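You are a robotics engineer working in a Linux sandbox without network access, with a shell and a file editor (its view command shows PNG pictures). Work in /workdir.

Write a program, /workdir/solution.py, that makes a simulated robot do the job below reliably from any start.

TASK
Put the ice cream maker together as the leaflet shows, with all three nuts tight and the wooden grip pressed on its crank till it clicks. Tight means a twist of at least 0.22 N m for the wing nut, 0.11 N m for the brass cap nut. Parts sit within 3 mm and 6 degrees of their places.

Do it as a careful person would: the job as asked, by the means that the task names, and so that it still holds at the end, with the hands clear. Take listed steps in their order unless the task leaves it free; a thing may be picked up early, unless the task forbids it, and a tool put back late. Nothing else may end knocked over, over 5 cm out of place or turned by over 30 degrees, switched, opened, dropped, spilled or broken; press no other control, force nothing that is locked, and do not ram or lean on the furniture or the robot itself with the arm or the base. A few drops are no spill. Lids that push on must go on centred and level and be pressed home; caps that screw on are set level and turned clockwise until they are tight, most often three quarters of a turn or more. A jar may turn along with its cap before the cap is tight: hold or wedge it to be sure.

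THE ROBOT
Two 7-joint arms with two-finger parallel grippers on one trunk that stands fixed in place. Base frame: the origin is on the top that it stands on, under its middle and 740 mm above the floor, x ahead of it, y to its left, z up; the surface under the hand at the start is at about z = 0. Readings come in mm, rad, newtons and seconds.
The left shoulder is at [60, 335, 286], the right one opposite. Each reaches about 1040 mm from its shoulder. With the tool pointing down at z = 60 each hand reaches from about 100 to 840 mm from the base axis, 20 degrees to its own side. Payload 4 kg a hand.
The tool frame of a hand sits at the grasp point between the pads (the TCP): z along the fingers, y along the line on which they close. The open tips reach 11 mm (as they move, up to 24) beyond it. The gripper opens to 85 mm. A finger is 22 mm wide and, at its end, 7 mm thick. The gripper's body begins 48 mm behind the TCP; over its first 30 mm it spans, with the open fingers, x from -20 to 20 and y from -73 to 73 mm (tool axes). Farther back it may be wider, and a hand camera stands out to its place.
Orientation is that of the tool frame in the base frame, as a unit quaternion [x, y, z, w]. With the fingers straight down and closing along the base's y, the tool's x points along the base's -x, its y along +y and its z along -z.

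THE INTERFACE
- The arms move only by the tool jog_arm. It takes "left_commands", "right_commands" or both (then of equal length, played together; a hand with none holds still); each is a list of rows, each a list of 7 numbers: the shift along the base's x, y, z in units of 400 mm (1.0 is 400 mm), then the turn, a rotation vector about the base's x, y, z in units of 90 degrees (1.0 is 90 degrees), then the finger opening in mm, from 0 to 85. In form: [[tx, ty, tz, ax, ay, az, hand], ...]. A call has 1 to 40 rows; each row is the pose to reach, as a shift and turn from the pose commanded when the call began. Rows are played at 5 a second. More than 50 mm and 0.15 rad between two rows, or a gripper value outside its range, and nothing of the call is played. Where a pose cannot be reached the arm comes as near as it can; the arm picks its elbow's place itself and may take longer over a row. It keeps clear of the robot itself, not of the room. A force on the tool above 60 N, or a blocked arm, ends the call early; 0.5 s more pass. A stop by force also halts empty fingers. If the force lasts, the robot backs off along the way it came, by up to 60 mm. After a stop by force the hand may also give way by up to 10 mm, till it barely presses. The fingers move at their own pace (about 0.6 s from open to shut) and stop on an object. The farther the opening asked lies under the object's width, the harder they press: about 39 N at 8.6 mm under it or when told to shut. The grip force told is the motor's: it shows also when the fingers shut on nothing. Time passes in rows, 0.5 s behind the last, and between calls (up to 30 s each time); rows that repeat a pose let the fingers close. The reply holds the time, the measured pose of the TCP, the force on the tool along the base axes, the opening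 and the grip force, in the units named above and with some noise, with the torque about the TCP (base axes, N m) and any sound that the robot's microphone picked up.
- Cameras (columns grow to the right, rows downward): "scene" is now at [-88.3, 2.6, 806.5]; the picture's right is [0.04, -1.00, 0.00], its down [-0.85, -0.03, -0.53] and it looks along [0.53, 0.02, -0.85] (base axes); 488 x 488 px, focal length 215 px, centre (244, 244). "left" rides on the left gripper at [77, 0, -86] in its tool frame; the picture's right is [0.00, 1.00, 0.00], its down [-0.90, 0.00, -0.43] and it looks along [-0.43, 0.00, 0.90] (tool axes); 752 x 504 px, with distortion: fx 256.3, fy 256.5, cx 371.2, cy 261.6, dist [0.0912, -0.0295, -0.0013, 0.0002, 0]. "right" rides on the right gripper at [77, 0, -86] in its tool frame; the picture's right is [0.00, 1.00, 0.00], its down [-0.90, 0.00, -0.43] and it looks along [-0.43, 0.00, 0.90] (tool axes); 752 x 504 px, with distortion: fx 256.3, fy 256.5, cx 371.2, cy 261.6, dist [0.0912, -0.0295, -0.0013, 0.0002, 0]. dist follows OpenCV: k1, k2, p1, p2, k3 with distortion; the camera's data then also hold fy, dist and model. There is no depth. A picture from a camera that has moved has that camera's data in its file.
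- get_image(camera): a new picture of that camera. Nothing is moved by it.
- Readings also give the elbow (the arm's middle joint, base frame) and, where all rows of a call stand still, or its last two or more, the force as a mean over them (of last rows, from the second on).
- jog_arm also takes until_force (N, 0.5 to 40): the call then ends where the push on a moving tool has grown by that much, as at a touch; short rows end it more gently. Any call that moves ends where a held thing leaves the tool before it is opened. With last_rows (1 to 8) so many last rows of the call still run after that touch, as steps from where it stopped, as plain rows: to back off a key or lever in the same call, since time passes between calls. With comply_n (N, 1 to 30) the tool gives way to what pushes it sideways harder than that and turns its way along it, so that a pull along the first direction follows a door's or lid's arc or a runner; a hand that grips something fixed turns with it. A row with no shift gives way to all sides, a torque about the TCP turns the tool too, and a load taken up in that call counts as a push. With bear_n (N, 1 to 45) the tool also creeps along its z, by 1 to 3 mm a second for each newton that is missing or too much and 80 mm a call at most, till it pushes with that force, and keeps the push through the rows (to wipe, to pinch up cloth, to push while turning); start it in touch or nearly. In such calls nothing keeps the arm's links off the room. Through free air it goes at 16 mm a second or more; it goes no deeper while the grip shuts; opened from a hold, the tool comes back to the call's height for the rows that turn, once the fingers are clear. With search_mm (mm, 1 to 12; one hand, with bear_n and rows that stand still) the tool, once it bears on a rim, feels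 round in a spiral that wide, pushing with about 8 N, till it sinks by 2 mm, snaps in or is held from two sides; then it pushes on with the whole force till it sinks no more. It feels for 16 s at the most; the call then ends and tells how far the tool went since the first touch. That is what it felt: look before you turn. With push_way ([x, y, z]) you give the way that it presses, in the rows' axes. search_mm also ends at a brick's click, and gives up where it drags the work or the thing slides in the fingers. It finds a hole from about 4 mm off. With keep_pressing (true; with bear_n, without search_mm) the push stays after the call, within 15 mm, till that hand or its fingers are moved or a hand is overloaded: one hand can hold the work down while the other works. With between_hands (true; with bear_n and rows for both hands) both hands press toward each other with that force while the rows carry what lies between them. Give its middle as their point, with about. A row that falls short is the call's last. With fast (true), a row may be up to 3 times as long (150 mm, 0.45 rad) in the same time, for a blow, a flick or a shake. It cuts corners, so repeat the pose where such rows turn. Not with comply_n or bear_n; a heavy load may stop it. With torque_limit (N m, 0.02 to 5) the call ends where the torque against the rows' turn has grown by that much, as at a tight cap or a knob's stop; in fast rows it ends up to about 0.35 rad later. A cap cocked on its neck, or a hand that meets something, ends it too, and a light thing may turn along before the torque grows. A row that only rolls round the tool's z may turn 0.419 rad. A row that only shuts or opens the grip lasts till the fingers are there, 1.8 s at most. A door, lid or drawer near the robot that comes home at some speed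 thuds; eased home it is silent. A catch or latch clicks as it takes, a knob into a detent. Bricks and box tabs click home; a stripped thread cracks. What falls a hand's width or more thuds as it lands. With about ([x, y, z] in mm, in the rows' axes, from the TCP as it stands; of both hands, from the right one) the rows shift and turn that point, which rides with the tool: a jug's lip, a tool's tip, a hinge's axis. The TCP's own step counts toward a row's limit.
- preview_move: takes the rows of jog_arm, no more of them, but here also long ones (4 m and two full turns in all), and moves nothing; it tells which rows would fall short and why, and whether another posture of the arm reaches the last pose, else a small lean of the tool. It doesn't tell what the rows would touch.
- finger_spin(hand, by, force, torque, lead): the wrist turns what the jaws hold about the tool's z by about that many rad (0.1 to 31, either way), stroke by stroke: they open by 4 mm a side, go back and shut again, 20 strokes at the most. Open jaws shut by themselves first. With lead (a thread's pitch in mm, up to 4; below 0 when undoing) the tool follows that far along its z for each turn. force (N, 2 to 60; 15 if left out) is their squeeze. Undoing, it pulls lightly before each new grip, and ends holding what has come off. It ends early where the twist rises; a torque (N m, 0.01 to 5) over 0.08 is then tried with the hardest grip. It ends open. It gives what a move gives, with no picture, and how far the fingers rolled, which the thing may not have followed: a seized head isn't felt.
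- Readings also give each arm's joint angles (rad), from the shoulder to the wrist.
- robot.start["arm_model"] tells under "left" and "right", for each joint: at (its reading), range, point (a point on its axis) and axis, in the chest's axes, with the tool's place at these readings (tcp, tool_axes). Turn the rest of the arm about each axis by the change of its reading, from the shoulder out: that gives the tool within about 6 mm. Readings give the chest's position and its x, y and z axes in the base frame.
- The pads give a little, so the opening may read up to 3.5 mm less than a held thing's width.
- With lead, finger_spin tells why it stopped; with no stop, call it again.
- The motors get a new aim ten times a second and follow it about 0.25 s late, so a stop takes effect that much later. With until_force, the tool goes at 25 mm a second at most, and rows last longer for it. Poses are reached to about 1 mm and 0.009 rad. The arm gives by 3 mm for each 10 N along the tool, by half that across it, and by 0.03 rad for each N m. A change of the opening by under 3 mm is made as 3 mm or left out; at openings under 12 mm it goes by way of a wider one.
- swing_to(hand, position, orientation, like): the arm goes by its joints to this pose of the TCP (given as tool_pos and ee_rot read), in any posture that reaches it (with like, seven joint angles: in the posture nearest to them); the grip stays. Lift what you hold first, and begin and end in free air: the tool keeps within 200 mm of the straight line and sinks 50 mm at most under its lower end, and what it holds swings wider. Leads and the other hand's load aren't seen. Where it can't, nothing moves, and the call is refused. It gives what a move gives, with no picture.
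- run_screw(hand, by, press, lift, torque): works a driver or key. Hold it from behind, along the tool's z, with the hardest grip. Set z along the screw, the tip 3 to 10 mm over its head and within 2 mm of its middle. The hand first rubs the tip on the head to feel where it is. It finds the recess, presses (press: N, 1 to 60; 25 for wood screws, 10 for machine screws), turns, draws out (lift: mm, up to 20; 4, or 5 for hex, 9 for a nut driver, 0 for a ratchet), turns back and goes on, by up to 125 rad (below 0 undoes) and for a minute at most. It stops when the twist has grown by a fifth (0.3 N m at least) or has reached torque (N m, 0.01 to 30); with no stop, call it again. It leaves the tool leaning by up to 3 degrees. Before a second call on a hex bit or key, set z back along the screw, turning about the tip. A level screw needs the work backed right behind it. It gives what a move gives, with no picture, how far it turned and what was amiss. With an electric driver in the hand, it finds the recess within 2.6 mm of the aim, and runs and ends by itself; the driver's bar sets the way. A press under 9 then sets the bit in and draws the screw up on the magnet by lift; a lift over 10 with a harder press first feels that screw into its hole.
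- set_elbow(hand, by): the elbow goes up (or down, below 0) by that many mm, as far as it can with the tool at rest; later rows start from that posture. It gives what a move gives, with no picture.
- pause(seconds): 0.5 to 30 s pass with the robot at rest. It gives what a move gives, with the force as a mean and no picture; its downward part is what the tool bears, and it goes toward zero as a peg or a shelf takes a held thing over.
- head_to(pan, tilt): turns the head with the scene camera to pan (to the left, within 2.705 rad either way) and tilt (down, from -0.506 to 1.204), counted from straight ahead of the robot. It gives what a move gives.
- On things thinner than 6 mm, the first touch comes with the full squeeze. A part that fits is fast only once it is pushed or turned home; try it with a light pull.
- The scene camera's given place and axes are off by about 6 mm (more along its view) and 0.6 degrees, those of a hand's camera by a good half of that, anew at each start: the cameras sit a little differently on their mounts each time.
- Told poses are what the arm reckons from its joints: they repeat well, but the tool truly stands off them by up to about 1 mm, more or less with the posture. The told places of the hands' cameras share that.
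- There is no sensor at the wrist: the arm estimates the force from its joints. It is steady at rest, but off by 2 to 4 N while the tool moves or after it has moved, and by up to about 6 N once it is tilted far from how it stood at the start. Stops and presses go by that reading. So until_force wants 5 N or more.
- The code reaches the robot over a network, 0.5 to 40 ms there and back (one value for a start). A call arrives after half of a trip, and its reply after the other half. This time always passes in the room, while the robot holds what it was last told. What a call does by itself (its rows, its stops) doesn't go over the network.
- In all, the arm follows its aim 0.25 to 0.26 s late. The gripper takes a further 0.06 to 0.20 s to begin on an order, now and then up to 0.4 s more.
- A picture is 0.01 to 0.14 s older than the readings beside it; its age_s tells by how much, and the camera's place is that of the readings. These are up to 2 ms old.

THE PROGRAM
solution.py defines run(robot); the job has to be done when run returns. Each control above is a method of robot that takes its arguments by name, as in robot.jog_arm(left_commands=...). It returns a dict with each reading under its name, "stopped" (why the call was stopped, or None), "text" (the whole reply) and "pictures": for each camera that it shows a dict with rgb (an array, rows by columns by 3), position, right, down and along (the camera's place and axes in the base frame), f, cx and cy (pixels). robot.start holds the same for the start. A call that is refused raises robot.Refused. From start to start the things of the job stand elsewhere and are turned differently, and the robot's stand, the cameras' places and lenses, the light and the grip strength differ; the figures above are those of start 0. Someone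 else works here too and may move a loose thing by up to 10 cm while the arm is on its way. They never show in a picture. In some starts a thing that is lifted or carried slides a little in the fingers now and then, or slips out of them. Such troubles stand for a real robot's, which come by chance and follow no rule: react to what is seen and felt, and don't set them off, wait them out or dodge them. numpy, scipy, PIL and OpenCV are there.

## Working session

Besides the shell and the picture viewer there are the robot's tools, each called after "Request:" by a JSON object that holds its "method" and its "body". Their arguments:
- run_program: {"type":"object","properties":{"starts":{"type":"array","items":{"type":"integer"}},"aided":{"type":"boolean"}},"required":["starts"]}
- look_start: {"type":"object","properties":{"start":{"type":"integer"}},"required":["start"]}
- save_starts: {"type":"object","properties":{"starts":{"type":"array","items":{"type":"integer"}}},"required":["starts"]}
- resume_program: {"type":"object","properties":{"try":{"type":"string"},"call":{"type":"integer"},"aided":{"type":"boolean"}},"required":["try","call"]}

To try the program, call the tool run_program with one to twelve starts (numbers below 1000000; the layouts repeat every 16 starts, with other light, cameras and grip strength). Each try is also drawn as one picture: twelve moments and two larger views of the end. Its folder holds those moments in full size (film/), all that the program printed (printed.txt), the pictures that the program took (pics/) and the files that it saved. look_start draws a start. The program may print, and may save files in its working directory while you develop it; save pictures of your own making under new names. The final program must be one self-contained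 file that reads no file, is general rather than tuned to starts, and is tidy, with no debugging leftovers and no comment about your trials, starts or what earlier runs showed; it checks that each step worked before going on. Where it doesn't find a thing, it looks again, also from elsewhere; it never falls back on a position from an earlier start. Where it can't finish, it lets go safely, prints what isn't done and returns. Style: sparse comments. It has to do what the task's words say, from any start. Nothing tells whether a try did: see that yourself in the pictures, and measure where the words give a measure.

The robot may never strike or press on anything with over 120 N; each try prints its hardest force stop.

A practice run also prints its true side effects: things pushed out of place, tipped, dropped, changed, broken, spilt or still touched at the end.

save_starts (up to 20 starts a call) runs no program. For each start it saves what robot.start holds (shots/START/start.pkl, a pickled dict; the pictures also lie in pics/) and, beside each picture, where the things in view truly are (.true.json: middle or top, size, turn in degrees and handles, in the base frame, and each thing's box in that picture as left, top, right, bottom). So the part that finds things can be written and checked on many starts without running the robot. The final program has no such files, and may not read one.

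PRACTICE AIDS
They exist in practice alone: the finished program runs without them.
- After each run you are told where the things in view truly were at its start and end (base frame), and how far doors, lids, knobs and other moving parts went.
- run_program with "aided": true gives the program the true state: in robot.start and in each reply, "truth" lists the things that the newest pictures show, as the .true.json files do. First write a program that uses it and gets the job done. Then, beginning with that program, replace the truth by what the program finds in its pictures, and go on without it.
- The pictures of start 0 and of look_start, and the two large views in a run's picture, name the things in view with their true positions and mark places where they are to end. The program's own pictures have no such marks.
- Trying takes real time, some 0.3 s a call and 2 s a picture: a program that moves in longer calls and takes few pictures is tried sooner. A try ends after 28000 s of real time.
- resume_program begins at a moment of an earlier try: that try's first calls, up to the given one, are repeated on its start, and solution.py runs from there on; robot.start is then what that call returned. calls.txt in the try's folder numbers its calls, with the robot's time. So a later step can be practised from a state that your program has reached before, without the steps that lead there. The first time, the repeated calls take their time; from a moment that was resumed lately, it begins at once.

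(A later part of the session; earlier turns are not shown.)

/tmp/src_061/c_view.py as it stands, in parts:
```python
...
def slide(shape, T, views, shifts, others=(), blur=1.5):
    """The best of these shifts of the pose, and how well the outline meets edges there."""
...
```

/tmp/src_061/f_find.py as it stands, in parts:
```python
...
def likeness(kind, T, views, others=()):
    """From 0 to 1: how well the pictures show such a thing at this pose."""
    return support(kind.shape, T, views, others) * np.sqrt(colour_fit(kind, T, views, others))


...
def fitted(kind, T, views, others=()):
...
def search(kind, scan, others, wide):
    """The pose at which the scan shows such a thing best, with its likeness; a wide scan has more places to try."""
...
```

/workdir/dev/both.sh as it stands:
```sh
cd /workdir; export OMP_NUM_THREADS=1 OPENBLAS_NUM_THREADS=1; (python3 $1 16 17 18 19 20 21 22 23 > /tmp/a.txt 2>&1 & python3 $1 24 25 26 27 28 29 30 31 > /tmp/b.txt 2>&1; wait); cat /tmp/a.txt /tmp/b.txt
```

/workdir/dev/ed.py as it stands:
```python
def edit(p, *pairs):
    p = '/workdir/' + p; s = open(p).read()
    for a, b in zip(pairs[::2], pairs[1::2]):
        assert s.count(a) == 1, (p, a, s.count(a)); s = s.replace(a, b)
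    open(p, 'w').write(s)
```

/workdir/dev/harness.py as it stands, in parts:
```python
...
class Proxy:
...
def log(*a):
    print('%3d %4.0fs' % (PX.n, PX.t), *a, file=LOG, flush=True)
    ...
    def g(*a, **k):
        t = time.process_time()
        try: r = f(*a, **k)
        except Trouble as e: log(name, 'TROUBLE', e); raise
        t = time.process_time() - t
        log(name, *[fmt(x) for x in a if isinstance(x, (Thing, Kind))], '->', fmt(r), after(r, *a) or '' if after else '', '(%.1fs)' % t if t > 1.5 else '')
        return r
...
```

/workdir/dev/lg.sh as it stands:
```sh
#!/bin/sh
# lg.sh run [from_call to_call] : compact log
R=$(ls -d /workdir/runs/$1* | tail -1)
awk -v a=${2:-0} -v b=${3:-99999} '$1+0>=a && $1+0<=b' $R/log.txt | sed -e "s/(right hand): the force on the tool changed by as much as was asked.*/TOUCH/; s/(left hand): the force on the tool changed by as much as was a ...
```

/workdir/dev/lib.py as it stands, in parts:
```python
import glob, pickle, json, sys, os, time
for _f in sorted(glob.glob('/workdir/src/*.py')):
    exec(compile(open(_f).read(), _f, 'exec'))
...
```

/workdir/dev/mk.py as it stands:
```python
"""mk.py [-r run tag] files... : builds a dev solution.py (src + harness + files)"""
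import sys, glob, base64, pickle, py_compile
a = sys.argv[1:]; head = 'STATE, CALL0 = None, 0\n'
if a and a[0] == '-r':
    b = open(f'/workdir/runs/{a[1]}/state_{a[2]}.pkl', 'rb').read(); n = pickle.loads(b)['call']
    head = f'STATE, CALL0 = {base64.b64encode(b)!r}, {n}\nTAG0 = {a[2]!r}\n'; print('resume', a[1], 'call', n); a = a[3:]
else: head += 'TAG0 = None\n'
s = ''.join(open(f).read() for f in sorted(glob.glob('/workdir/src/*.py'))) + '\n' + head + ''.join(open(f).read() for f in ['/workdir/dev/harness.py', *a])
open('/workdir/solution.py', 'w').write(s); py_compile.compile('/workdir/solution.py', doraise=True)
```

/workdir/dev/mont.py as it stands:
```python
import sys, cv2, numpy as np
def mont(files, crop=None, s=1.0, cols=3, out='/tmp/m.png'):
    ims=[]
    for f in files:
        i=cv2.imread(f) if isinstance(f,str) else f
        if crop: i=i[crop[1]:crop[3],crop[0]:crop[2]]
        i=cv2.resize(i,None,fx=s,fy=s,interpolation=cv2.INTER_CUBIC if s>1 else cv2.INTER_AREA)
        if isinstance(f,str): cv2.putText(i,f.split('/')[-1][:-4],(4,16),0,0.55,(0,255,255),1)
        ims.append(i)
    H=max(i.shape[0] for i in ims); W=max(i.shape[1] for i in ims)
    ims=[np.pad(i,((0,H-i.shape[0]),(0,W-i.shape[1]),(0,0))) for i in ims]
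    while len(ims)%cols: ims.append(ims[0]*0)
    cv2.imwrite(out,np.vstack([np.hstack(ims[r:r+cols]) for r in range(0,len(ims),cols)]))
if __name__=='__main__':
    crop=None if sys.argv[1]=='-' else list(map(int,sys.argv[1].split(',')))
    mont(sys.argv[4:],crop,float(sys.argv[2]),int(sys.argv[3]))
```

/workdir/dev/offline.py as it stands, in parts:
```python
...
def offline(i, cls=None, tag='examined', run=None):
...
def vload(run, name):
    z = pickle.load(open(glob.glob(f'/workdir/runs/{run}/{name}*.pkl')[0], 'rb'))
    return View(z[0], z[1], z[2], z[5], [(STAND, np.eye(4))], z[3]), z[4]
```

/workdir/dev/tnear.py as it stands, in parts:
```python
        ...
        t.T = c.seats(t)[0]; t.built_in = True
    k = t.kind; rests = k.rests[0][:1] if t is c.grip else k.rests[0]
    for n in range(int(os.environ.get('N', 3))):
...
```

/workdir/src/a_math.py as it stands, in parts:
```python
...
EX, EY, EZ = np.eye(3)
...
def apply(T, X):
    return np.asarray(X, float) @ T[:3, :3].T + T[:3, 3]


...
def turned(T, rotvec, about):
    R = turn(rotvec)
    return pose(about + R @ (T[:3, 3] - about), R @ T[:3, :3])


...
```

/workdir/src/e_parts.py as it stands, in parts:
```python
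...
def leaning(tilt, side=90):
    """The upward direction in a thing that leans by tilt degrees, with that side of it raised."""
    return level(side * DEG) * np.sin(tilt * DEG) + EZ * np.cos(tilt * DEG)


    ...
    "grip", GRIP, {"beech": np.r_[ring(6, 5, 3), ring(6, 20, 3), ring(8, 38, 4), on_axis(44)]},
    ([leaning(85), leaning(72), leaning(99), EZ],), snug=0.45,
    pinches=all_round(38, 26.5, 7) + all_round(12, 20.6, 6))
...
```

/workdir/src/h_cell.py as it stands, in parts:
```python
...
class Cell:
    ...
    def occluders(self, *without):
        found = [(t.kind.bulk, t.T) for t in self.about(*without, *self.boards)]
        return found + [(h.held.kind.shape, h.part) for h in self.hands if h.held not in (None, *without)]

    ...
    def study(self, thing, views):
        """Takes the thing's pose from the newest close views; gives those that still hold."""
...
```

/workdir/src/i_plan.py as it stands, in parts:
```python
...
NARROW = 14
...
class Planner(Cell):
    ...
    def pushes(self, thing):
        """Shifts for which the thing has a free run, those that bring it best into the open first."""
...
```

```bash
cd /workdir && cat src/f_find.py | sed -n 60,169p; X='jog_arm' W=140 sh dev/lg.sh 062_start196 500 640; cat dev/tsmall.py
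```

```text
    scan = Scan(views, (-300, -900), (1100, 800), 10)
    green = cv2.morphologyEx(np.uint8(scan.layer("table", 0) > 0.55), cv2.MORPH_OPEN, np.ones((3, 3)))
    _, labels, stats, _ = cv2.connectedComponentsWithStats(green)
    top = (stats[labels, cv2.CC_STAT_AREA] > 100) & (green > 0)
    if not top.any():
        raise Trouble("the table is not to be seen")
    corners = cv2.boxPoints(cv2.minAreaRect(np.float32(scan.places[top.ravel(), :2])))
    return ConvexHull(corners).equations


def colour_fit(kind, T, views, others=()):
    """The share of the kind's painted points that have their colours in the pictures."""
    values = [0.0]
    for view in views:
        for colour, X in kind.painted(T).items():
            values += list(sample(view.colour(colour), view.project(X[view.shows(X, others)])))
    return float(np.sum(values) / (len(values) - 0.5))


def likeness(kind, T, views, others=()):
    """From 0 to 1: how well the pictures show such a thing at this pose."""
    return support(kind.shape, T, views, others) * np.sqrt(colour_fit(kind, T, views, others))


def best_views(kind, T, views, others=(), count=3):
    X = apply(T, kind.skin[::len(kind.skin) // 20])
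    worth = np.array([v.shows(X, others).mean() / norm(X.mean(0) - v.eye) for v in views])
    return [views[k] for k in np.argsort(-worth)[:count] if worth[k] > 0.35 * worth.max()]


def lying_near(kind, T):
    """A prior for a thing that rests about at this pose."""
    if kind.floor == 0:
        return near(T, np.array([30, 30, 0.3]), np.array([0.002, 0.002, 0.3]))
    return near(T, np.array([15, 15, 5.0]), np.array([0.12, 0.12, 0.3]))


def fitted(kind, T, views, others=()):
    T = refine(kind.shape, T, views, lying_near(kind, T), others)
    for shape, U in others if kind.radius < 35 else ():
        X = apply(inverse(U) @ T, np.r_[kind.skin, [kind.shape.solids[0].mean(0)]])
        if shape.meets(X, np.full(len(X), -3.0)):
            return 0.0, T
    trust = min(snugness(kind.shape, T, views, others) / kind.snug, 1) if kind.snug else 1
    return trust * likeness(kind, T, views, others), T


def pinpoint(kind, T, views, others=()):
    """Corrects the place and heading of a thing whose height and tilt are known."""
    return refine(kind.shape, T, views, near(T, np.array([5, 5, 0.2]), np.array([0.004, 0.004, 0.1])), others)


def rivals(kind, T, views, others):
    """Fits that are easily mistaken for this one: turned about, and shifted lengthwise."""
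    views = best_views(kind, T, views, others)
    lengthwise = T[:3, np.ptp(kind.shape.points, axis=0).argmax()] * [1, 1, 0]
    shifts = np.outer(np.linspace(-0.4, 0.4, 101) * kind.radius, lengthwise)
    starts = turned(T, np.pi * EZ, apply(T, kind.shape.middle)), slide(kind.shape, T, views, shifts, others)[1]
    return [fitted(kind, start, views, others) for start in starts]


def stubby_fit(kind, starts, views, others):
    """The best fit of a thing whose outline is much the same however it lies."""
    ranked = []
    for T in starts:
        some = best_views(kind, T, views, others)
        score, T = fitted(kind, T, some, others)
        ranked.append((score * snugness(kind.shape, T, some, others), score, T))
    return max(ranked, key=lambda item: item[0])[1:]


def varied(kind, guesses, each, places):
    """The first guesses, which hold a pose second; of a small thing, so many from each of several places."""
    if kind.radius > 35:
        return guesses[:each]
    kept, middles = [], []
    for guess in guesses:
        middle = apply(guess[1], kind.shape.middle)
        if len(kept) < each * places and sum(norm(middle - other) < 30 for other in middles) < each:
            kept.append(guess)
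            middles.append(middle)
    return kept


def search(kind, scan, others, wide):
    """The pose at which the scan shows such a thing best, with its likeness; a wide scan has more places to try."""
    best = (0.0, None)
    turn_step = np.clip(14 / kind.radius, 6 * DEG, 24 * DEG)
    passes = ((2, 1.0), (5, 0.5)) if wide and kind.radius < 35 else ((1, 0.5),)
    for (breadth, contrast), rests in itertools.product(passes, kind.rests):
        turns = [kind.resting(upward, yaw, kind.floor) for upward in rests for yaw in kind.yaws(upward, turn_step)]
        count = breadth * max(3 if kind.radius < 60 else 1, 10 // len(turns))
        guesses = [found for T in turns for found in scan.matches(kind, T, count, contrast)]
        guesses.sort(key=lambda guess: -guess[0])
        slid = []
        for score, T in varied(kind, guesses, 90 if 35 < kind.radius < 60 else 36, 3 * breadth):
            views = best_views(kind, T, scan.views, others)
            if score > max(0.12, 0.55 * guesses[0][0] / breadth) and views:
                edges, T = slide(kind.shape, T, views, spread(2 * scan.step, scan.step / 2), others)
                slid.append((edges * np.sqrt(score), T, views))
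        slid.sort(key=lambda item: -item[0])
        if kind.radius < 18 and slid:
            return stubby_fit(kind, [T for _, T, _ in slid[:len(turns) + 3]], scan.views, others)
        fits = [fitted(kind, T, views, others) for _, T, views in varied(kind, slid, 6, 2 * breadth)]
        best = max([best, *fits], key=lambda fit: fit[0])
        if best[1] is not None:
            best = max(best, *rivals(kind, best[1], scan.views, others), key=lambda fit: fit[0])
        if best[0] > 0.5:
            break
    return best
500 1028s DROP [ 389.3 -124.5 219.9] z[-0.003 -0.014 1. ] yaw -0.9
502 1030s GRIP 0 [([471.0, -96.0, 25.0], 74.0, 176)]
503 1030s GRIP 0.6 [([469.0, -96.0, 25.0], 74.0, 180)]
504 1030s GRIP 4 [([469.0, -96.0, 25.0], 74.0, 180)]
507 1051s GRIP parked [([469.0, -96.0, 25.0], 74.0, 180)]
507 1051s ===== 10 False
535 1136s study grip -> [1] [468.4 -96.2 0. ] yaw -0.4 like 0.68 
539 1147s study grip -> [2] [467.8 -97.1 0.5] z[0.007 0.046 0.999] yaw -0.4 like 0.71 0.55 (2.0s)
539 1147s plan grip -> [5] right cost 0.1 lean 3/0 pinch [ 0. 0. 38.] w26 at [ 0. 0. 17.3] final 
544 1158s study grip -> [3] [467.8 -96. 0. ] z[-0.001 0. 1. ] yaw -0.3 like 0.68 0.51 0.47 (2.2s)
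547 1163s close_in grip -> True low 0.0 
551 1170s pick grip -> False (2.7s)
557 1181s study grip -> [1] [434.5 -83.4 10. ] z[ 0.926 -0.367 0.087] yaw 55.7 like 0.49 
562 1191s study grip -> [2] [470.4 -99. 0. ] yaw -1.8 like 0.59 0.44 (1.7s)
562 1191s plan grip -> [5] right cost 0.1 lean 0/-0 pinch [ 0. 0. 38.] w26 at [ 0. 0. 17.3] final 
568 1205s study grip -> [3] [470.8 -98.3 0. ] z[ 0.001 -0. 1. ] yaw -1.8 like 0.63 0.40 0.55 (2.6s)
571 1210s close_in grip -> True low -1.8 
575 1217s pick grip -> False (3.0s)
581 1228s study grip -> [1] [ 466.1 -101.8 0. ] yaw -3.0 like 0.51 
586 1242s study grip -> [2] [ 466.8 -101.6 0. ] z[ 0. -0.001 1. ] yaw -3.0 like 0.55 0.65 (1.8s)
586 1242s plan grip -> [5] right cost 0.1 lean 0/0 pinch [ 0. 0. 38.] w26 at [ 0. 0. 17.3] final 
591 1253s study grip -> [3] [ 467.1 -101.6 0. ] z[-0. -0.001 1. ] yaw -3.0 like 0.51 0.66 0.53 (2.1s)
595 1258s close_in grip -> True low -0.0 
599 1266s pick grip -> False (2.5s)
604 1277s study grip -> [1] [432.1 -87.1 10. ] z[ 0.927 -0.365 0.087] yaw 53.7 like 0.48 
609 1287s study grip -> () [432.1 -87.1 10. ] z[ 0.927 -0.365 0.087] yaw 53.7 like 0.48 0.17 (3.2s)
633 1355s !!!!! LOST
633 1355s END
"""small parts in every recorded first survey"""
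exec(open('/workdir/dev/offline.py').read())
import os
runs=[(os.path.dirname(f),'s0') for f in sorted(glob.glob('/workdir/runs/*/state_s0.pkl'))]+[(rundir(i),'survey') for i in range(16,32)]
for run,tag in [r for r in runs if r[0].split('/')[-1]>=(sys.argv[2:] or ['0'])[0]][int(sys.argv[1])::2]:
    i=16+int(run.split('start')[1])%16
    try: c=offline(i,Job,tag,run); views,scene=run_views(c,run)
    except Exception as e: continue
    if len(views)<5: continue
    true = pickle.load(open('/workdir/dev/settled%d.pkl' % (i > 23), 'rb'))[i]
    for t in c.things[-4:]: t.T=None
    out=[]; t0=time.time()
    for t in c.things[-4:]:
        s=c.seek(t,views)
        if t.T is None: out.append(t.kind.name + ':NONE'); continue
        d, U = min(((norm(apply(U, t.kind.shape.middle) - t.middle), U) for u, U in zip(c.things, true) if u.kind is t.kind), key=lambda x: x[0])
        out.append('%s %.2f' % (t.kind.name[:4], s) + (' !!%.0f/%.0f' % (d, between(U[:3, 2], t.T[:3, 2]) / DEG) if d > 8 or between(U[:3, 2], t.T[:3, 2]) > 0.4 else ''))
    print(run[-12:], '%.0fs' % (time.time() - t0), ' '.join(out), flush=True)
```

```bash
cd /workdir && cat > /tmp/e.py <<'E'
exec(open('dev/ed.py').read())
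edit('src/e_parts.py', '''([leaning(85), leaning(72), leaning(99), EZ],), snug=0.45''', '''([leaning(85), leaning(72), leaning(99), EZ, -EZ],), snug=0.45''')
edit('src/f_find.py', '''    starts = turned(T, np.pi * EZ, apply(T, kind.shape.middle)), slide(kind.shape, T, views, shifts, others)[1]
''', '''    about = EX if kind.rolls and abs(T[2, 2]) > 0.9 else EZ
    starts = turned(T, np.pi * about, apply(T, kind.shape.middle)), slide(kind.shape, T, views, shifts, others)[1]
''')
E
python3 /tmp/e.py; cat > dev/tflip.py <<'E'
exec(open('/workdir/dev/offline.py').read())
import re
jobs = []
for run in sorted(glob.glob('/workdir/runs/06[012]_*')):
    L = [l for l in open(run + '/log.txt') if 'study grip' in l]
    for a, b in zip(L, L[1:]):
        if '-> [1]' in a and '-> [2]' in b and (not re.search(r'z\[.* 0\.\d\d', b.split('yaw')[0].split('z[')[-1][-8:]) ):
            jobs.append((run, int(a.split()[0]), int(b.split()[0])))
for run, a, b in jobs[int(sys.argv[1])::2]:
    c = offline(int(run.split('start')[1]), Job)
    for t in c.things:
        if t not in c.boards and t is not c.pail: t.T = None
    (v1, T1), (v2, T2) = [vload(run.split('/')[-1], 'v%03d_grip' % n) for n in (a, b)]
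    if T2[0][2, 2] < 0.9: continue
    c.notice = lambda *a: None; g = c.grip; g.T = T1[0]; out = []
    for views in ([v1], [v1, v2]):
        ok = c.study(g, views); F = turned(g.T, np.pi * EX, g.middle); F = fitted(g.kind, F, views, c.occluders(g))
        out.append('%d z%.2f like %.2f flip %.2f' % (len(ok), g.T[2, 2], likeness(g.kind, g.T, views), F[0]))
    print(run[-12:], a, *out, flush=True)
E
export OMP_NUM_THREADS=1; (python3 dev/tflip.py 0 > /tmp/a.txt 2>&1 & python3 dev/tflip.py 1 > /tmp/b.txt 2>&1; wait); cat /tmp/a.txt /tmp/b.txt | sort | awk '{k=$1; if ($4!="z1.00" || $10!="z1.00" || $12-$14<0.15) print; else n++} END {print n, "fine"}'
```

```text
062_start196 535 1 z-1.00 like 0.66 flip 0.59 2 z-1.00 like 0.76 flip 0.34
062_start196 557 1 z-1.00 like 0.76 flip 0.33 2 z-1.00 like 0.73 flip 0.34
062_start196 581 1 z-1.00 like 0.68 flip 0.27 2 z-1.00 like 0.81 flip 0.42
75 fine
```

```bash
cd /workdir && sed -i "s/rests = k.rests\[0\]\[:1\] if t is c.grip else k.rests\[0\]/rests = (k.rests[0][-1:] if os.environ.get('FLIP') else k.rests[0][:1]) if t is c.grip else k.rests[0]/" dev/tnear.py && time FLIP=1 N=2 sh dev/both.sh dev/tnear.py; time sh dev/both.sh dev/tplan.py | cut -c1-420 | sed -e 's/ final lean 0//g' | awk -F'|' '{print $1 "|" $(NF-1) "|" $NF; if ($0 ~ /FAIL|PUSH/) print "   ", $0}'
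```

```text
0 boar(459,-153) LSF|boar(409,183) LSF
1 boar(468,-310) LLSF|boar(632,-43) LSF
2 boar(528,-77) LSF|boar(574,-275) LLSF
3 pail(297,-37) PLSF|boar(536,-70) LSF
4 boar(63,95) LSF|boar(99,255) LLSF
5 boar(629,24) LSF|boar(240,83) LSF
6 pail(466,24) LLSF|boar(624,23) LSF
7 boar(406,190) LSF|boar(209,21) LLSF
8 pail(480,-39) LLSF|boar(471,-172) LLSF
9 leaf(377,-221) LLSF|pail(293,16) PLSF
10 boar(377,88) LSF|boar(534,-141) LSF
11 boar(326,40) LSF|boar(265,-23) LSF
12 boar(446,-160) LLSF|pail(299,8) PLSF
13 pail(283,-116) PLLSF 21s|boar(327,41) LSF
14 pail(384,72) LSF|boar(531,-73) LLSF
15 boar(561,-150) LSF|pail(480,-114) PLSF
0 ca r0/0@135(0.1)|ca l0/0@10(0.0)|gr l13/0@38(8.2)>S72 r0/0@38(0.1)
1 ca r0/0@135(0.1)|ca r0/0@10(0.1)|gr l29/0@38(6.8)>S45 r0/0@38(0.0)
2 ca r8/1@135(0.1)|ca l0/0@10(0.0)|gr r5/0@38(12.2)>L5 r40/0@38(6.8)>S45 r0/0@38(0.2)
3 ca r8/0@135(0.2) final lean 8|ca l0/0@10(0.1)|gr r25/0@38(7.0)>S60 r0/0@38(0.0)
4 ca r0/0@135(0.3)|ca r0/0@10(0.1)|gr r40/0@38(6.0)>S45 r0/0@38(0.1)
5 ca r0/0@135(0.1)|ca l0/0@10(0.0)|gr l40/0@38(8.8)>S45 r0/0@38(0.2)
6 ca r0/0@135(0.1)|ca r0/0@10(0.5)|gr r40/0@38(7.1)>S45 r0/0@38(0.1)
7 ca r0/0@135(0.1)|ca r0/0@10(0.4)|gr l25/0@38(7.4)>S60 r0/0@38(0.1)
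8 ca r1/0@135(0.1) final lean 8|ca l0/0@10(0.0)|gr r0/0@38(11.8)>L0 r40/0@38(6.8)>S45 r0/0@38(0.0)
9 ca r1/1@135(0.1) final lean 8|ca l0/0@10(0.0)|gr r26/0@38(6.5)>S45 r0/0@38(0.0)
10 ca l7/0@135(0.1)|ca l0/0@10(0.1)|gr r6/0@12(11.6)>L20 r40/0@38(6.2)>S45 r0/0@38(0.0)
11 ca l6/0@135(0.1)|ca r0/0@10(2.5)|gr r0/0@38(12.1)>L0 r40/0@38(6.3)>S45 r0/0@38(0.0)
12 ca r0/0@135(0.1)|ca r0/0@10(0.0)|gr r13/0@38(7.5)>S72 r0/0@38(0.1)
13 ca r0/0@135(0.0)|ca r0/0@10(4.0)|gr l40/0@38(7.9)>S45 r0/0@38(0.0)
    13 ca r0/0@135(0.0)|da l36/4@167(3.3) final lean 60|li r0/0@19(0.6)|fr r6/0@13(0.2) final lean 6|wi r45/0@17(5.4)>S45 r0/0@9(0.1)|wi PUSH[-88. 152.] l0 z36 r0/0@17(10.3)>L37 r45/0@17(6.4)>S45 r0/0@9(0.1)|cr r0/0@7(0.6)|ca r0/0@10(4.0)|gr l40/0@38(7.9)>S45 r0/0@38(0.0)
14 ca r0/0@135(0.2)|ca r0/0@10(0.1)|gr l25/0@38(8.0)>S60 r0/0@38(0.1)
15 ca l8/1@135(0.1)|ca r0/0@10(0.0)|gr r25/0@38(7.1)>S60 r0/0@38(0.1)
real	1m56.195s
user	3m12.336s
sys	0m6.384s

real	1m10.100s
user	2m10.045s
sys	0m2.952s
```

```bash
cd /workdir && sed -i "s#sorted(glob.glob('/workdir/src/\*.py'))#sorted(glob.glob(os.environ.get('SRC', '/workdir/src') + '/*.py'))#" dev/lib.py && SRC=/workdir/dev/src_061 ONLY=grip sh dev/both.sh dev/tplan.py | sed -e 's/ final lean 0//g'
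```

```text
0 gr l13/0@38(6.3)>S72 r0/0@38(0.1)
1 gr l29/0@38(4.7)>S45 r0/0@38(0.0)
2 gr r5/0@38(8.9)>L5 l40/0@38(5.7)>S45 r0/0@38(0.4)
3 gr r25/0@38(5.5)>S60 r0/0@38(0.0)
4 gr l40/0@38(4.6)>S45 r0/0@38(0.2)
5 gr l40/0@38(6.2)>S45 r0/0@38(0.0)
6 gr r40/0@38(5.2)>S45 r0/0@38(0.2)
7 gr l25/0@38(5.2)>S60 r0/0@38(0.2)
8 gr r0/0@38(8.9)>L0 r40/0@38(5.7)>S45 r0/0@38(0.2)
9 gr r26/0@38(4.8)>S45 r0/0@38(0.0)
10 gr r6/0@12(8.2)>L20 l40/0@38(5.2)>S45 r0/0@38(0.0)
11 gr r0/0@38(8.0)>L0 r40/0@38(5.2)>S45 r0/0@38(0.0)
12 gr r13/0@38(6.2)>S72 r0/0@38(0.1)
13 gr l40/0@38(4.9)>S45 r0/0@38(0.1)
14 gr l25/0@38(5.6)>S60 r0/0@38(0.2)
15 gr r25/0@38(5.4)>S60 r0/0@38(0.2)
```

```bash
cd /workdir && X='finger_spin' W=190 sh dev/lg.sh 061_start212 73 175; X='finger_spin|study|locate' W=150 sh dev/lg.sh 061_start220 695 740
```

```text
 73 202s locate can -> True [ 265.4 -103.7 16.2] z[0. 0.004 1. ] yaw -119.7 sup 0.96 like 0.90 
 73 202s STATE s1 call 73
 73 202s ===== 2 putting the dasher in
 79 210s study dasher -> [1] [172.1 47.3 44.4] z[-0.962 0.263 -0.075] yaw -108.9 like 0.67 
 83 220s study dasher -> [2] [173.3 47.4 44.8] z[-0.962 0.261 -0.081] yaw -109.1 like 0.67 0.74 
 83 220s plan dasher -> [5] left cost 8.6 lean 36/10 pinch [ 0. 0. 167.] w10 at [-0. 0. 11.9] final 
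 97 254s close_in dasher -> True low -0.1 
 98 256s jog_arm l uf8 [6.4, 95.0, 40.7] F [-0.4, 0.4, 2.8] Mz 0.01 w 29.6 
102 260s check_hold -> . dasher pinch at [ 0.7 0. 12.2] axis [-0.867 0.002 -0.499] w 9.5 sup 0.92 
102 260s pick dasher -> True (2.2s)
102 260s !!!!! TROUBLE no free way for the left arm
105 266s check_hold -> . dasher pinch at [ 0.7 0. 12.2] axis [-0.866 0.001 -0.499] w 9.5 sup 0.91 
105 266s free TROUBLE no free way for the left arm
108 273s check_hold -> . dasher pinch at [ 0.8 0. 12.3] axis [-0.866 0.001 -0.5 ] w 9.5 sup 0.90 
110 282s REFUSED swing_to it found no way there; nothing moved
115 289s check_hold -> . dasher pinch at [ 1. 0.1 12.3] axis [-0.866 0.001 -0.499] w 9.5 sup 0.83 
117 294s jog_arm l uf8 [433.9, 60.1, 134.2] F [0.7, -1.3, -0.3] Mz 0.11 w 9.5 
118 296s jog_arm l uf6 [433.6, 60.0, 123.6] F [-1.3, -1.7, -1.6] Mz 0.24 w 9.5 
120 299s free -> None (4.6s)
120 299s free -> None 
125 309s study pail -> [1] [ 265.3 -100.7 0.1] z[ 0. -0.001 1. ] yaw -134.5 like 0.88 
128 321s study pail -> [2] [ 265.6 -100.8 0.1] z[0.001 0.001 1. ] yaw -134.6 like 0.88 0.80 
128 321s locate pail -> True [ 266.1 -100.5 0. ] yaw -134.8 sup 0.93 like 0.79 
128 321s find_pail -> None [ 266.1 -100.5 0. ] yaw -134.8 
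132 328s study dasher -> [1] [324.9 122.5 33.1] z[ 0.776 -0.631 -0. ] yaw 50.9 like 0.71 
137 344s study dasher -> [2] [324.7 123.1 33.4] z[ 0.775 -0.632 -0.003] yaw 50.6 like 0.70 0.71 
137 344s plan dasher -> [5] right cost 4.4 lean 33/-15 pinch [ 0. 0. 167.] w10 at [-0. -0. 11.9] final 
145 359s close_in dasher -> True low 0.3 
146 362s jog_arm r uf8 [461.1, 15.8, 43.3] F [-0.9, -0.3, 1.8] Mz -0.12 w 29.9 
150 366s check_hold -> . dasher pinch at [ 0.3 0. 11.9] axis [-0.861 0.002 -0.508] w 9.5 sup 0.89 
150 366s pick dasher -> True (1.7s)
151 368s REFUSED swing_to it found no way there; nothing moved
157 382s check_hold -> . dasher pinch at [ 0.9 0.1 12. ] axis [-0.861 0.003 -0.508] w 9.5 sup 0.86 
157 382s locate pail -> True [ 263.3 -101.8 0.1] z[-0.001 0. 1. ] yaw -134.2 sup 0.79 like 0.68 
157 382s find_pail -> None [ 263.3 -101.8 0.1] z[-0.001 0. 1. ] yaw -134.2 
157 382s locate can -> False [ 264.1 -102.4 16.1] z[-0.001 0.001 1. ] yaw -119.3 sup 0.00 like 0.00 
159 388s jog_arm r {'until_force': 10} [273.6, -104.3, 338.6] F [-0.9, -0.9, -0.7] Mz -0.2 w 9.5 
161 392s jog_arm r uf7 [273.0, -104.9, 305.3] F [0.4, -1.6, -0.3] Mz -0.15 w 9.5 
161 392s feed -> [ 264. -102.3 19.6] z[-0.001 0. 1. ] yaw -44.2 held at [ 263.5 -102.8 131.4] z[-0.001 0.001 1. ] yaw -44.1 
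162 393s jog_arm r {'until_force': 10} [273.6, -104.7, 308.2] F [-0.9, -0.2, -1.2] Mz -0.08 w 9.5 
164 399s jog_arm r uf7 [273.2, -104.1, 211.0] F [-2.1, 0.3, -1.4] Mz -0.08 w 9.5 
164 399s feed -> [ 264. -102.3 19.6] z[-0.001 0. 1. ] yaw -44.2 held at [ 263.7 -102. 37.1] z[-0.001 0.001 1. ] yaw -44.1 
165 400s jog_arm r {'until_force': 10} [273.7, -104.2, 211.7] F [-1.8, -0.6, -0.1] Mz -0.07 w 9.5 
169 406s jog_arm r uf7 [273.6, -104.6, 193.8] F [1.2, 1.5, 0.5] Mz 0.19 w 9.5 row 16 TOUCH
169 406s feed -> [ 264. -102.3 19.6] z[-0.001 0. 1. ] yaw -44.2 held at [ 265.2 -102.2 19.8] z[-0.007 -0. 1. ] yaw -44.3 
173 410s locate dasher -> True [ 263.6 -102.7 19.6] z[-0.001 0. 1. ] yaw -44.2 sup 0.76 like 0.59 
173 410s STATE s2 call 173
173 410s ===== 3 pressing the lid on
695 1772s STATE s9 call 695
695 1772s ===== 10 turning the crank to the label
701 1777s find_pail -> None [363. -66.5 0. ] yaw -137.8 
703 1781s jog_arm r {'until_force': 10} [407.2, -117.1, 266.9] F [0.9, -0.3, 0.4] Mz 0.05 w 46.1 
705 1790s jog_arm r {'until_force': 10} [335.9, -128.5, 267.5] F [1.8, -1.7, 0.0] Mz 0.07 w 30.1 
712 1796s find_pail -> None [363.1 -66.6 0. ] yaw -137.9 
714 1800s jog_arm r {'until_force': 10} [338.6, -128.3, 267.5] F [0.2, -1.6, 0.4] Mz 0.18 w 46.1 
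716 1808s jog_arm r {'until_force': 10} [296.0, -70.5, 267.1] F [-0.1, -2.5, 0.5] Mz 0.13 w 30.1 
725 1832s find_pail -> None [363.8 -67. 0. ] yaw -137.6 
727 1836s jog_arm r {'until_force': 10} [297.7, -72.9, 266.6] F [0.5, -2.6, 0.4] Mz 0.08 w 46.1 
729 1841s jog_arm r {'until_force': 10} [320.4, -16.4, 267.7] F [0.6, -2.8, 0.7] Mz 0.02 w 30.1 
736 1847s find_pail -> None [363.9 -67.3 0. ] yaw -137.5 
736 1847s STATE s10 call 736
736 1847s free -> None 
736 1847s free -> None 
737 1852s END cpu 122 mem 565
```

```bash
cd /workdir
python3 dev/mk.py dev/job.py
```

```text
(no output)
```

Request:
{"method": "run_program", "body": {"starts": [228,230,226,234,235,237]}}

```text
start 228: the program ran to its end; ended at 1907 s after 760 calls; force stops 0; side effects: none; picture: runs/063_start228/film.png
truly, at the start (base frame, mm): ice cream pail middle [265.0, -101.0, 104.0], turned -135.0 degrees; cream can middle [104.0, 156.0, 81.0], turned 143.0 degrees; dasher middle [74.0, 75.0, 36.0], turned -109.0 degrees; can lid middle [482.0, -261.0, 21.0], turned 93.0 degrees; cross frame middle [676.0, -249.0, 29.0], turned -134.0 degrees; crank arm middle [574.0, -166.0, 26.0], turned 131.0 degrees; wing nut middle [495.0, 147.0, 8.0], turned -106.0 degrees; wing nut middle [539.0, 37.0, 8.0], turned 132.0 degrees; brass cap nut middle [562.0, -73.0, 18.0], turned 166.0 degrees; crank grip middle [488.0, -43.0, 12.0], turned -89.0 degrees; ice cream maker leaflet middle [376.0, -483.0, 133.0], turned 135.0 degrees; ice cream parts board middle [592.0, -205.0, 9.0], turned 131.0 degrees; ice cream parts board middle [209.0, 180.0, 9.0], turned 135.0 degrees
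truly, at the end (base frame, mm): ice cream pail middle [269.0, -103.0, 104.0], turned -144.0 degrees; cream can middle [269.0, -102.0, 89.0], turned -46.0 degrees; can lid middle [269.0, -103.0, 166.0], turned 36.0 degrees; cross frame middle [269.0, -103.0, 192.0], turned 36.0 degrees; crank arm middle [250.0, -76.0, 222.0], turned 125.0 degrees; wing nut middle [180.0, -168.0, 205.0], turned -155.0 degrees; wing nut middle [358.0, -39.0, 205.0], turned 146.0 degrees; brass cap nut middle [268.0, -103.0, 226.0], turned 3.0 degrees; crank grip middle [230.0, -48.0, 237.0], turned -136.0 degrees; ice cream maker leaflet middle [376.0, -483.0, 133.0], turned 135.0 degrees
truly, parts that move: toaster browning dial turns from 0 (shut) to 250 (open) degrees: 100 at the start, 100 to 100 on the way, 100 at the end; toaster cancel button slides from 0 (shut) to 2 (open) mm: -0 at the start, -0 to -0 on the way, -0 at the end; toaster lever slides from 0 (shut) to 76 (open) mm: -0 at the start, -0 to -0 on the way, -0 at the end
The ice cream maker is put together.

start 230: the program ran to its end; ended at 2203 s after 919 calls; force stops 0; side effects: none; picture: runs/063_start230/film.png
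truly, at the start (base frame, mm): ice cream pail middle [382.0, -28.0, 104.0], turned 135.0 degrees; cream can middle [233.0, 154.0, 81.0], turned -92.0 degrees; dasher middle [424.0, 121.0, 32.0], turned 120.0 degrees; can lid middle [569.0, -152.0, 21.0], turned 135.0 degrees; cross frame middle [722.0, -192.0, 29.0], turned -135.0 degrees; crank arm middle [640.0, -93.0, 26.0], turned 135.0 degrees; wing nut middle [814.0, -173.0, 8.0], turned 46.0 degrees; wing nut middle [679.0, 74.0, 8.0], turned -155.0 degrees; brass cap nut middle [748.0, -317.0, 10.0], turned 19.0 degrees; crank grip middle [616.0, 95.0, 12.0], turned 26.0 degrees; ice cream maker leaflet middle [453.0, -393.0, 133.0], turned 134.0 degrees; ice cream parts board middle [661.0, -131.0, 9.0], turned 135.0 degrees; ice cream parts board middle [292.0, 257.0, 9.0], turned 133.0 degrees
truly, at the end (base frame, mm): ice cream pail middle [382.0, -28.0, 104.0], turned 135.0 degrees; cream can middle [381.0, -29.0, 89.0], turned -53.0 degrees; can lid middle [382.0, -29.0, 166.0], turned -31.0 degrees; cross frame middle [382.0, -29.0, 192.0], turned -46.0 degrees; crank arm middle [406.0, -5.0, 221.0], turned 44.0 degrees; wing nut middle [459.0, -107.0, 205.0], turned -77.0 degrees; brass cap nut middle [383.0, -28.0, 226.0], turned 43.0 degrees; crank grip middle [430.0, 18.0, 237.0], turned 140.0 degrees; ice cream maker leaflet middle [453.0, -393.0, 133.0], turned 134.0 degrees
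truly, parts that move: toaster browning dial turns from 0 (shut) to 250 (open) degrees: 100 at the start, 100 to 100 on the way, 100 at the end; toaster cancel button slides from 0 (shut) to 2 (open) mm: -0 at the start, -0 to -0 on the way, -0 at the end
Trouble in pressing the lid on: the lid does not go in
The ice cream maker is put together.

start 226: the program ran to its end; ended at 2040 s after 754 calls; force stops 0; side effects: ic lid on the floor; picture: runs/063_start226/film.png
truly, at the start (base frame, mm): ice cream pail middle [382.0, -28.0, 104.0], turned 135.0 degrees; cream can middle [200.0, 101.0, 78.0], turned 19.0 degrees; dasher middle [128.0, 388.0, 32.0], turned 62.0 degrees; can lid middle [564.0, -183.0, 21.0], turned 11.0 degrees; cross frame middle [722.0, -192.0, 29.0], turned -135.0 degrees; crank arm middle [640.0, -93.0, 26.0], turned 135.0 degrees; wing nut middle [552.0, 216.0, 8.0], turned 42.0 degrees; wing nut middle [709.0, 59.0, 8.0], turned 160.0 degrees; brass cap nut middle [540.0, 153.0, 10.0], turned 81.0 degrees; crank grip middle [575.0, 9.0, 12.0], turned -3.0 degrees; ice cream parts board middle [294.0, 251.0, 9.0], turned 135.0 degrees; ice cream maker leaflet middle [448.0, -393.0, 133.0], turned 138.0 degrees; ice cream parts board middle [661.0, -131.0, 9.0], turned 135.0 degrees
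truly, at the end (base frame, mm): ice cream pail middle [382.0, -28.0, 104.0], turned 135.0 degrees; cream can middle [381.0, -29.0, 89.0], turned -119.0 degrees; dasher middle [375.0, -31.0, 123.0], turned -136.0 degrees; cross frame middle [722.0, -192.0, 29.0], turned -135.0 degrees; crank arm middle [640.0, -93.0, 26.0], turned 135.0 degrees; wing nut middle [552.0, 216.0, 8.0], turned 42.0 degrees; wing nut middle [709.0, 59.0, 8.0], turned 160.0 degrees; brass cap nut middle [540.0, 153.0, 10.0], turned 81.0 degrees; crank grip middle [575.0, 9.0, 12.0], turned -3.0 degrees; ice cream maker leaflet middle [448.0, -393.0, 133.0], turned 138.0 degrees
truly, parts that move: toaster browning dial turns from 0 (shut) to 250 (open) degrees: 100 at the start, 100 to 100 on the way, 100 at the end; toaster cancel button slides from 0 (shut) to 2 (open) mm: -0 at the start, -0 to -0 on the way, -0 at the end; toaster lever slides from 0 (shut) to 76 (open) mm: -0 at the start, -0 to -0 on the way, -0 at the end; stationery chest pens drawer slides from 0 (shut) to 302 (open) mm: 0 at the start, 0 to 0 on the way, 0 at the end
Trouble in putting the dasher in: the pail is not where it was
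Trouble in pressing the lid on: the right arm did not get there (stopped (right hand): the held thing left the tool; the commanded pose is now the measured one)
Trouble in freeing the right hand: the lid slipped out of the fingers
Trouble in pressing the lid on: the lid is not to be made out
Trouble in pressing the lid on: the lid is not to be made out
Trouble in pressing the lid on: the lid is not to be found
Not done: pressing the lid on, putting the frame on, tightening wing nut 1, tightening wing nut 2, putting the crank on, tightening the cap nut, pressing the grip on, turning the crank to the label

start 234: the program ran to its end; ended at 2539 s after 970 calls; force stops 0; side effects: none; picture: runs/063_start234/film.png
truly, at the start (base frame, mm): ice cream pail middle [311.0, -170.0, 104.0], turned 135.0 degrees; cream can middle [135.0, -48.0, 78.0], turned 133.0 degrees; dasher middle [330.0, 24.0, 32.0], turned 75.0 degrees; can lid middle [498.0, -294.0, 21.0], turned 135.0 degrees; cross frame middle [674.0, -339.0, 29.0], turned 44.0 degrees; crank arm middle [569.0, -234.0, 26.0], turned 135.0 degrees; wing nut middle [721.0, -374.0, 8.0], turned 110.0 degrees; wing nut middle [655.0, -130.0, 16.0], turned 25.0 degrees; brass cap nut middle [534.0, -43.0, 10.0], turned -162.0 degrees; crank grip middle [717.0, -167.0, 16.0], turned 45.0 degrees; ice cream maker leaflet middle [370.0, -550.0, 133.0], turned 139.0 degrees; ice cream parts board middle [590.0, -272.0, 9.0], turned 135.0 degrees; ice cream parts board middle [217.0, 113.0, 9.0], turned 135.0 degrees
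truly, at the end (base frame, mm): ice cream pail middle [311.0, -169.0, 104.0], turned 133.0 degrees; cream can middle [310.0, -170.0, 89.0], turned -74.0 degrees; can lid middle [310.0, -169.0, 166.0], turned 58.0 degrees; cross frame middle [311.0, -169.0, 192.0], turned 133.0 degrees; crank arm middle [335.0, -146.0, 221.0], turned 41.0 degrees; wing nut middle [386.0, -250.0, 205.0], turned 24.0 degrees; wing nut middle [236.0, -89.0, 205.0], turned -86.0 degrees; brass cap nut middle [311.0, -168.0, 226.0], turned 42.0 degrees; crank grip middle [361.0, -124.0, 237.0], turned 91.0 degrees; ice cream maker leaflet middle [370.0, -550.0, 133.0], turned 139.0 degrees
truly, parts that move: toaster browning dial turns from 0 (shut) to 250 (open) degrees: 100 at the start, 100 to 100 on the way, 100 at the end; toaster cancel button slides from 0 (shut) to 2 (open) mm: -0 at the start, -0 to -0 on the way, -0 at the end; toaster lever slides from 0 (shut) to 76 (open) mm: -0 at the start, -0 to -0 on the way, -0 at the end
Trouble in pressing the lid on: the right arm did not get there (stopped (right hand): the held thing left the tool; the commanded pose is now the measured one)
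Trouble in freeing the right hand: the lid slipped out of the fingers
Trouble in pressing the lid on: the right hand did not get there (stopped in row 4 (right hand): the held thing left the tool; the commanded pose is now the measured one)
Trouble in freeing the right hand: the lid slipped out of the fingers
Trouble in tightening wing nut 2: the wing nut slipped out of the fingers
The ice cream maker is put together.

start 235: the program ran to its end; ended at 1983 s after 845 calls; force stops 0; side effects: none; picture: runs/063_start235/film.png
truly, at the start (base frame, mm): ice cream pail middle [315.0, -159.0, 104.0], turned 135.0 degrees; cream can middle [393.0, 62.0, 77.0], turned 68.0 degrees; dasher middle [210.0, 176.0, 40.0], turned -64.0 degrees; can lid middle [458.0, -335.0, 21.0], turned -60.0 degrees; cross frame middle [654.0, -376.0, 23.0], turned -121.0 degrees; crank arm middle [560.0, -258.0, 26.0], turned -20.0 degrees; wing nut middle [484.0, 28.0, 8.0], turned -150.0 degrees; wing nut middle [527.0, -147.0, 9.0], turned -95.0 degrees; brass cap nut middle [686.0, -137.0, 10.0], turned -29.0 degrees; crank grip middle [523.0, -55.0, 12.0], turned 47.0 degrees; ice cream maker leaflet middle [340.0, -540.0, 133.0], turned 133.0 degrees; ice cream parts board middle [590.0, -272.0, 9.0], turned 135.0 degrees
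truly, at the end (base frame, mm): ice cream pail middle [315.0, -159.0, 104.0], turned 134.0 degrees; cream can middle [314.0, -159.0, 89.0], turned 114.0 degrees; can lid middle [314.0, -159.0, 166.0], turned 63.0 degrees; cross frame middle [314.0, -159.0, 192.0], turned -46.0 degrees; crank arm middle [339.0, -135.0, 221.0], turned 42.0 degrees; wing nut middle [391.0, -238.0, 205.0], turned 114.0 degrees; wing nut middle [238.0, -79.0, 205.0], turned 125.0 degrees; brass cap nut middle [315.0, -158.0, 226.0], turned -101.0 degrees; crank grip middle [364.0, -112.0, 237.0], turned -51.0 degrees; ice cream maker leaflet middle [340.0, -540.0, 133.0], turned 133.0 degrees
truly, parts that move: toaster browning dial turns from 0 (shut) to 250 (open) degrees: 100 at the start, 100 to 100 on the way, 100 at the end; toaster cancel button slides from 0 (shut) to 2 (open) mm: -0 at the start, -0 to -0 on the way, -0 at the end; toaster lever slides from 0 (shut) to 76 (open) mm: -0 at the start, -0 to -0 on the way, -0 at the end
Trouble in tightening the cap nut: the right hand did not get there (stopped in row 3 (right hand): the held thing left the tool; the commanded pose is now the measured one)
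Trouble in freeing the right hand: the cap nut slipped out of the fingers
The ice cream maker is put together.

start 237: the program ran to its end; ended at 2254 s after 942 calls; force stops 0; side effects: none; picture: runs/063_start237/film.png
truly, at the start (base frame, mm): ice cream pail middle [382.0, -99.0, 104.0], turned 135.0 degrees; cream can middle [247.0, 57.0, 81.0], turned -149.0 degrees; dasher middle [241.0, 417.0, 32.0], turned -19.0 degrees; can lid middle [576.0, -215.0, 21.0], turned 132.0 degrees; cross frame middle [727.0, -262.0, 29.0], turned -138.0 degrees; crank arm middle [669.0, -142.0, 26.0], turned 51.0 degrees; wing nut middle [542.0, 95.0, 8.0], turned -128.0 degrees; wing nut middle [623.0, -61.0, 9.0], turned -127.0 degrees; brass cap nut middle [428.0, 62.0, 10.0], turned -120.0 degrees; crank grip middle [642.0, -3.0, 12.0], turned -80.0 degrees; ice cream parts board middle [279.0, 180.0, 9.0], turned 135.0 degrees; ice cream maker leaflet middle [401.0, -454.0, 133.0], turned 127.0 degrees
truly, at the end (base frame, mm): ice cream pail middle [382.0, -100.0, 104.0], turned 135.0 degrees; cream can middle [381.0, -99.0, 89.0], turned 126.0 degrees; can lid middle [382.0, -99.0, 166.0], turned -179.0 degrees; cross frame middle [382.0, -99.0, 192.0], turned -45.0 degrees; crank arm middle [406.0, -75.0, 221.0], turned 44.0 degrees; wing nut middle [459.0, -178.0, 205.0], turned -153.0 degrees; wing nut middle [304.0, -22.0, 205.0], turned -3.0 degrees; brass cap nut middle [383.0, -98.0, 226.0], turned 3.0 degrees; crank grip middle [430.0, -51.0, 237.0], turned 109.0 degrees; ice cream maker leaflet middle [401.0, -454.0, 133.0], turned 127.0 degrees
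truly, parts that move: toaster browning dial turns from 0 (shut) to 250 (open) degrees: 100 at the start, 100 to 100 on the way, 100 at the end; toaster cancel button slides from 0 (shut) to 2 (open) mm: -0 at the start, -0 to -0 on the way, -0 at the end; toaster lever slides from 0 (shut) to 76 (open) mm: -0 at the start, -0 to -0 on the way, -0 at the end
Trouble in tightening wing nut 1: the wing nut slipped out of the fingers
Trouble in tightening wing nut 2: the right arm did not get there (stopped (right hand): the held thing left the tool; the commanded pose is now the measured one)
Trouble in freeing the right hand: the wing nut slipped out of the fingers
The ice cream maker is put together.
```

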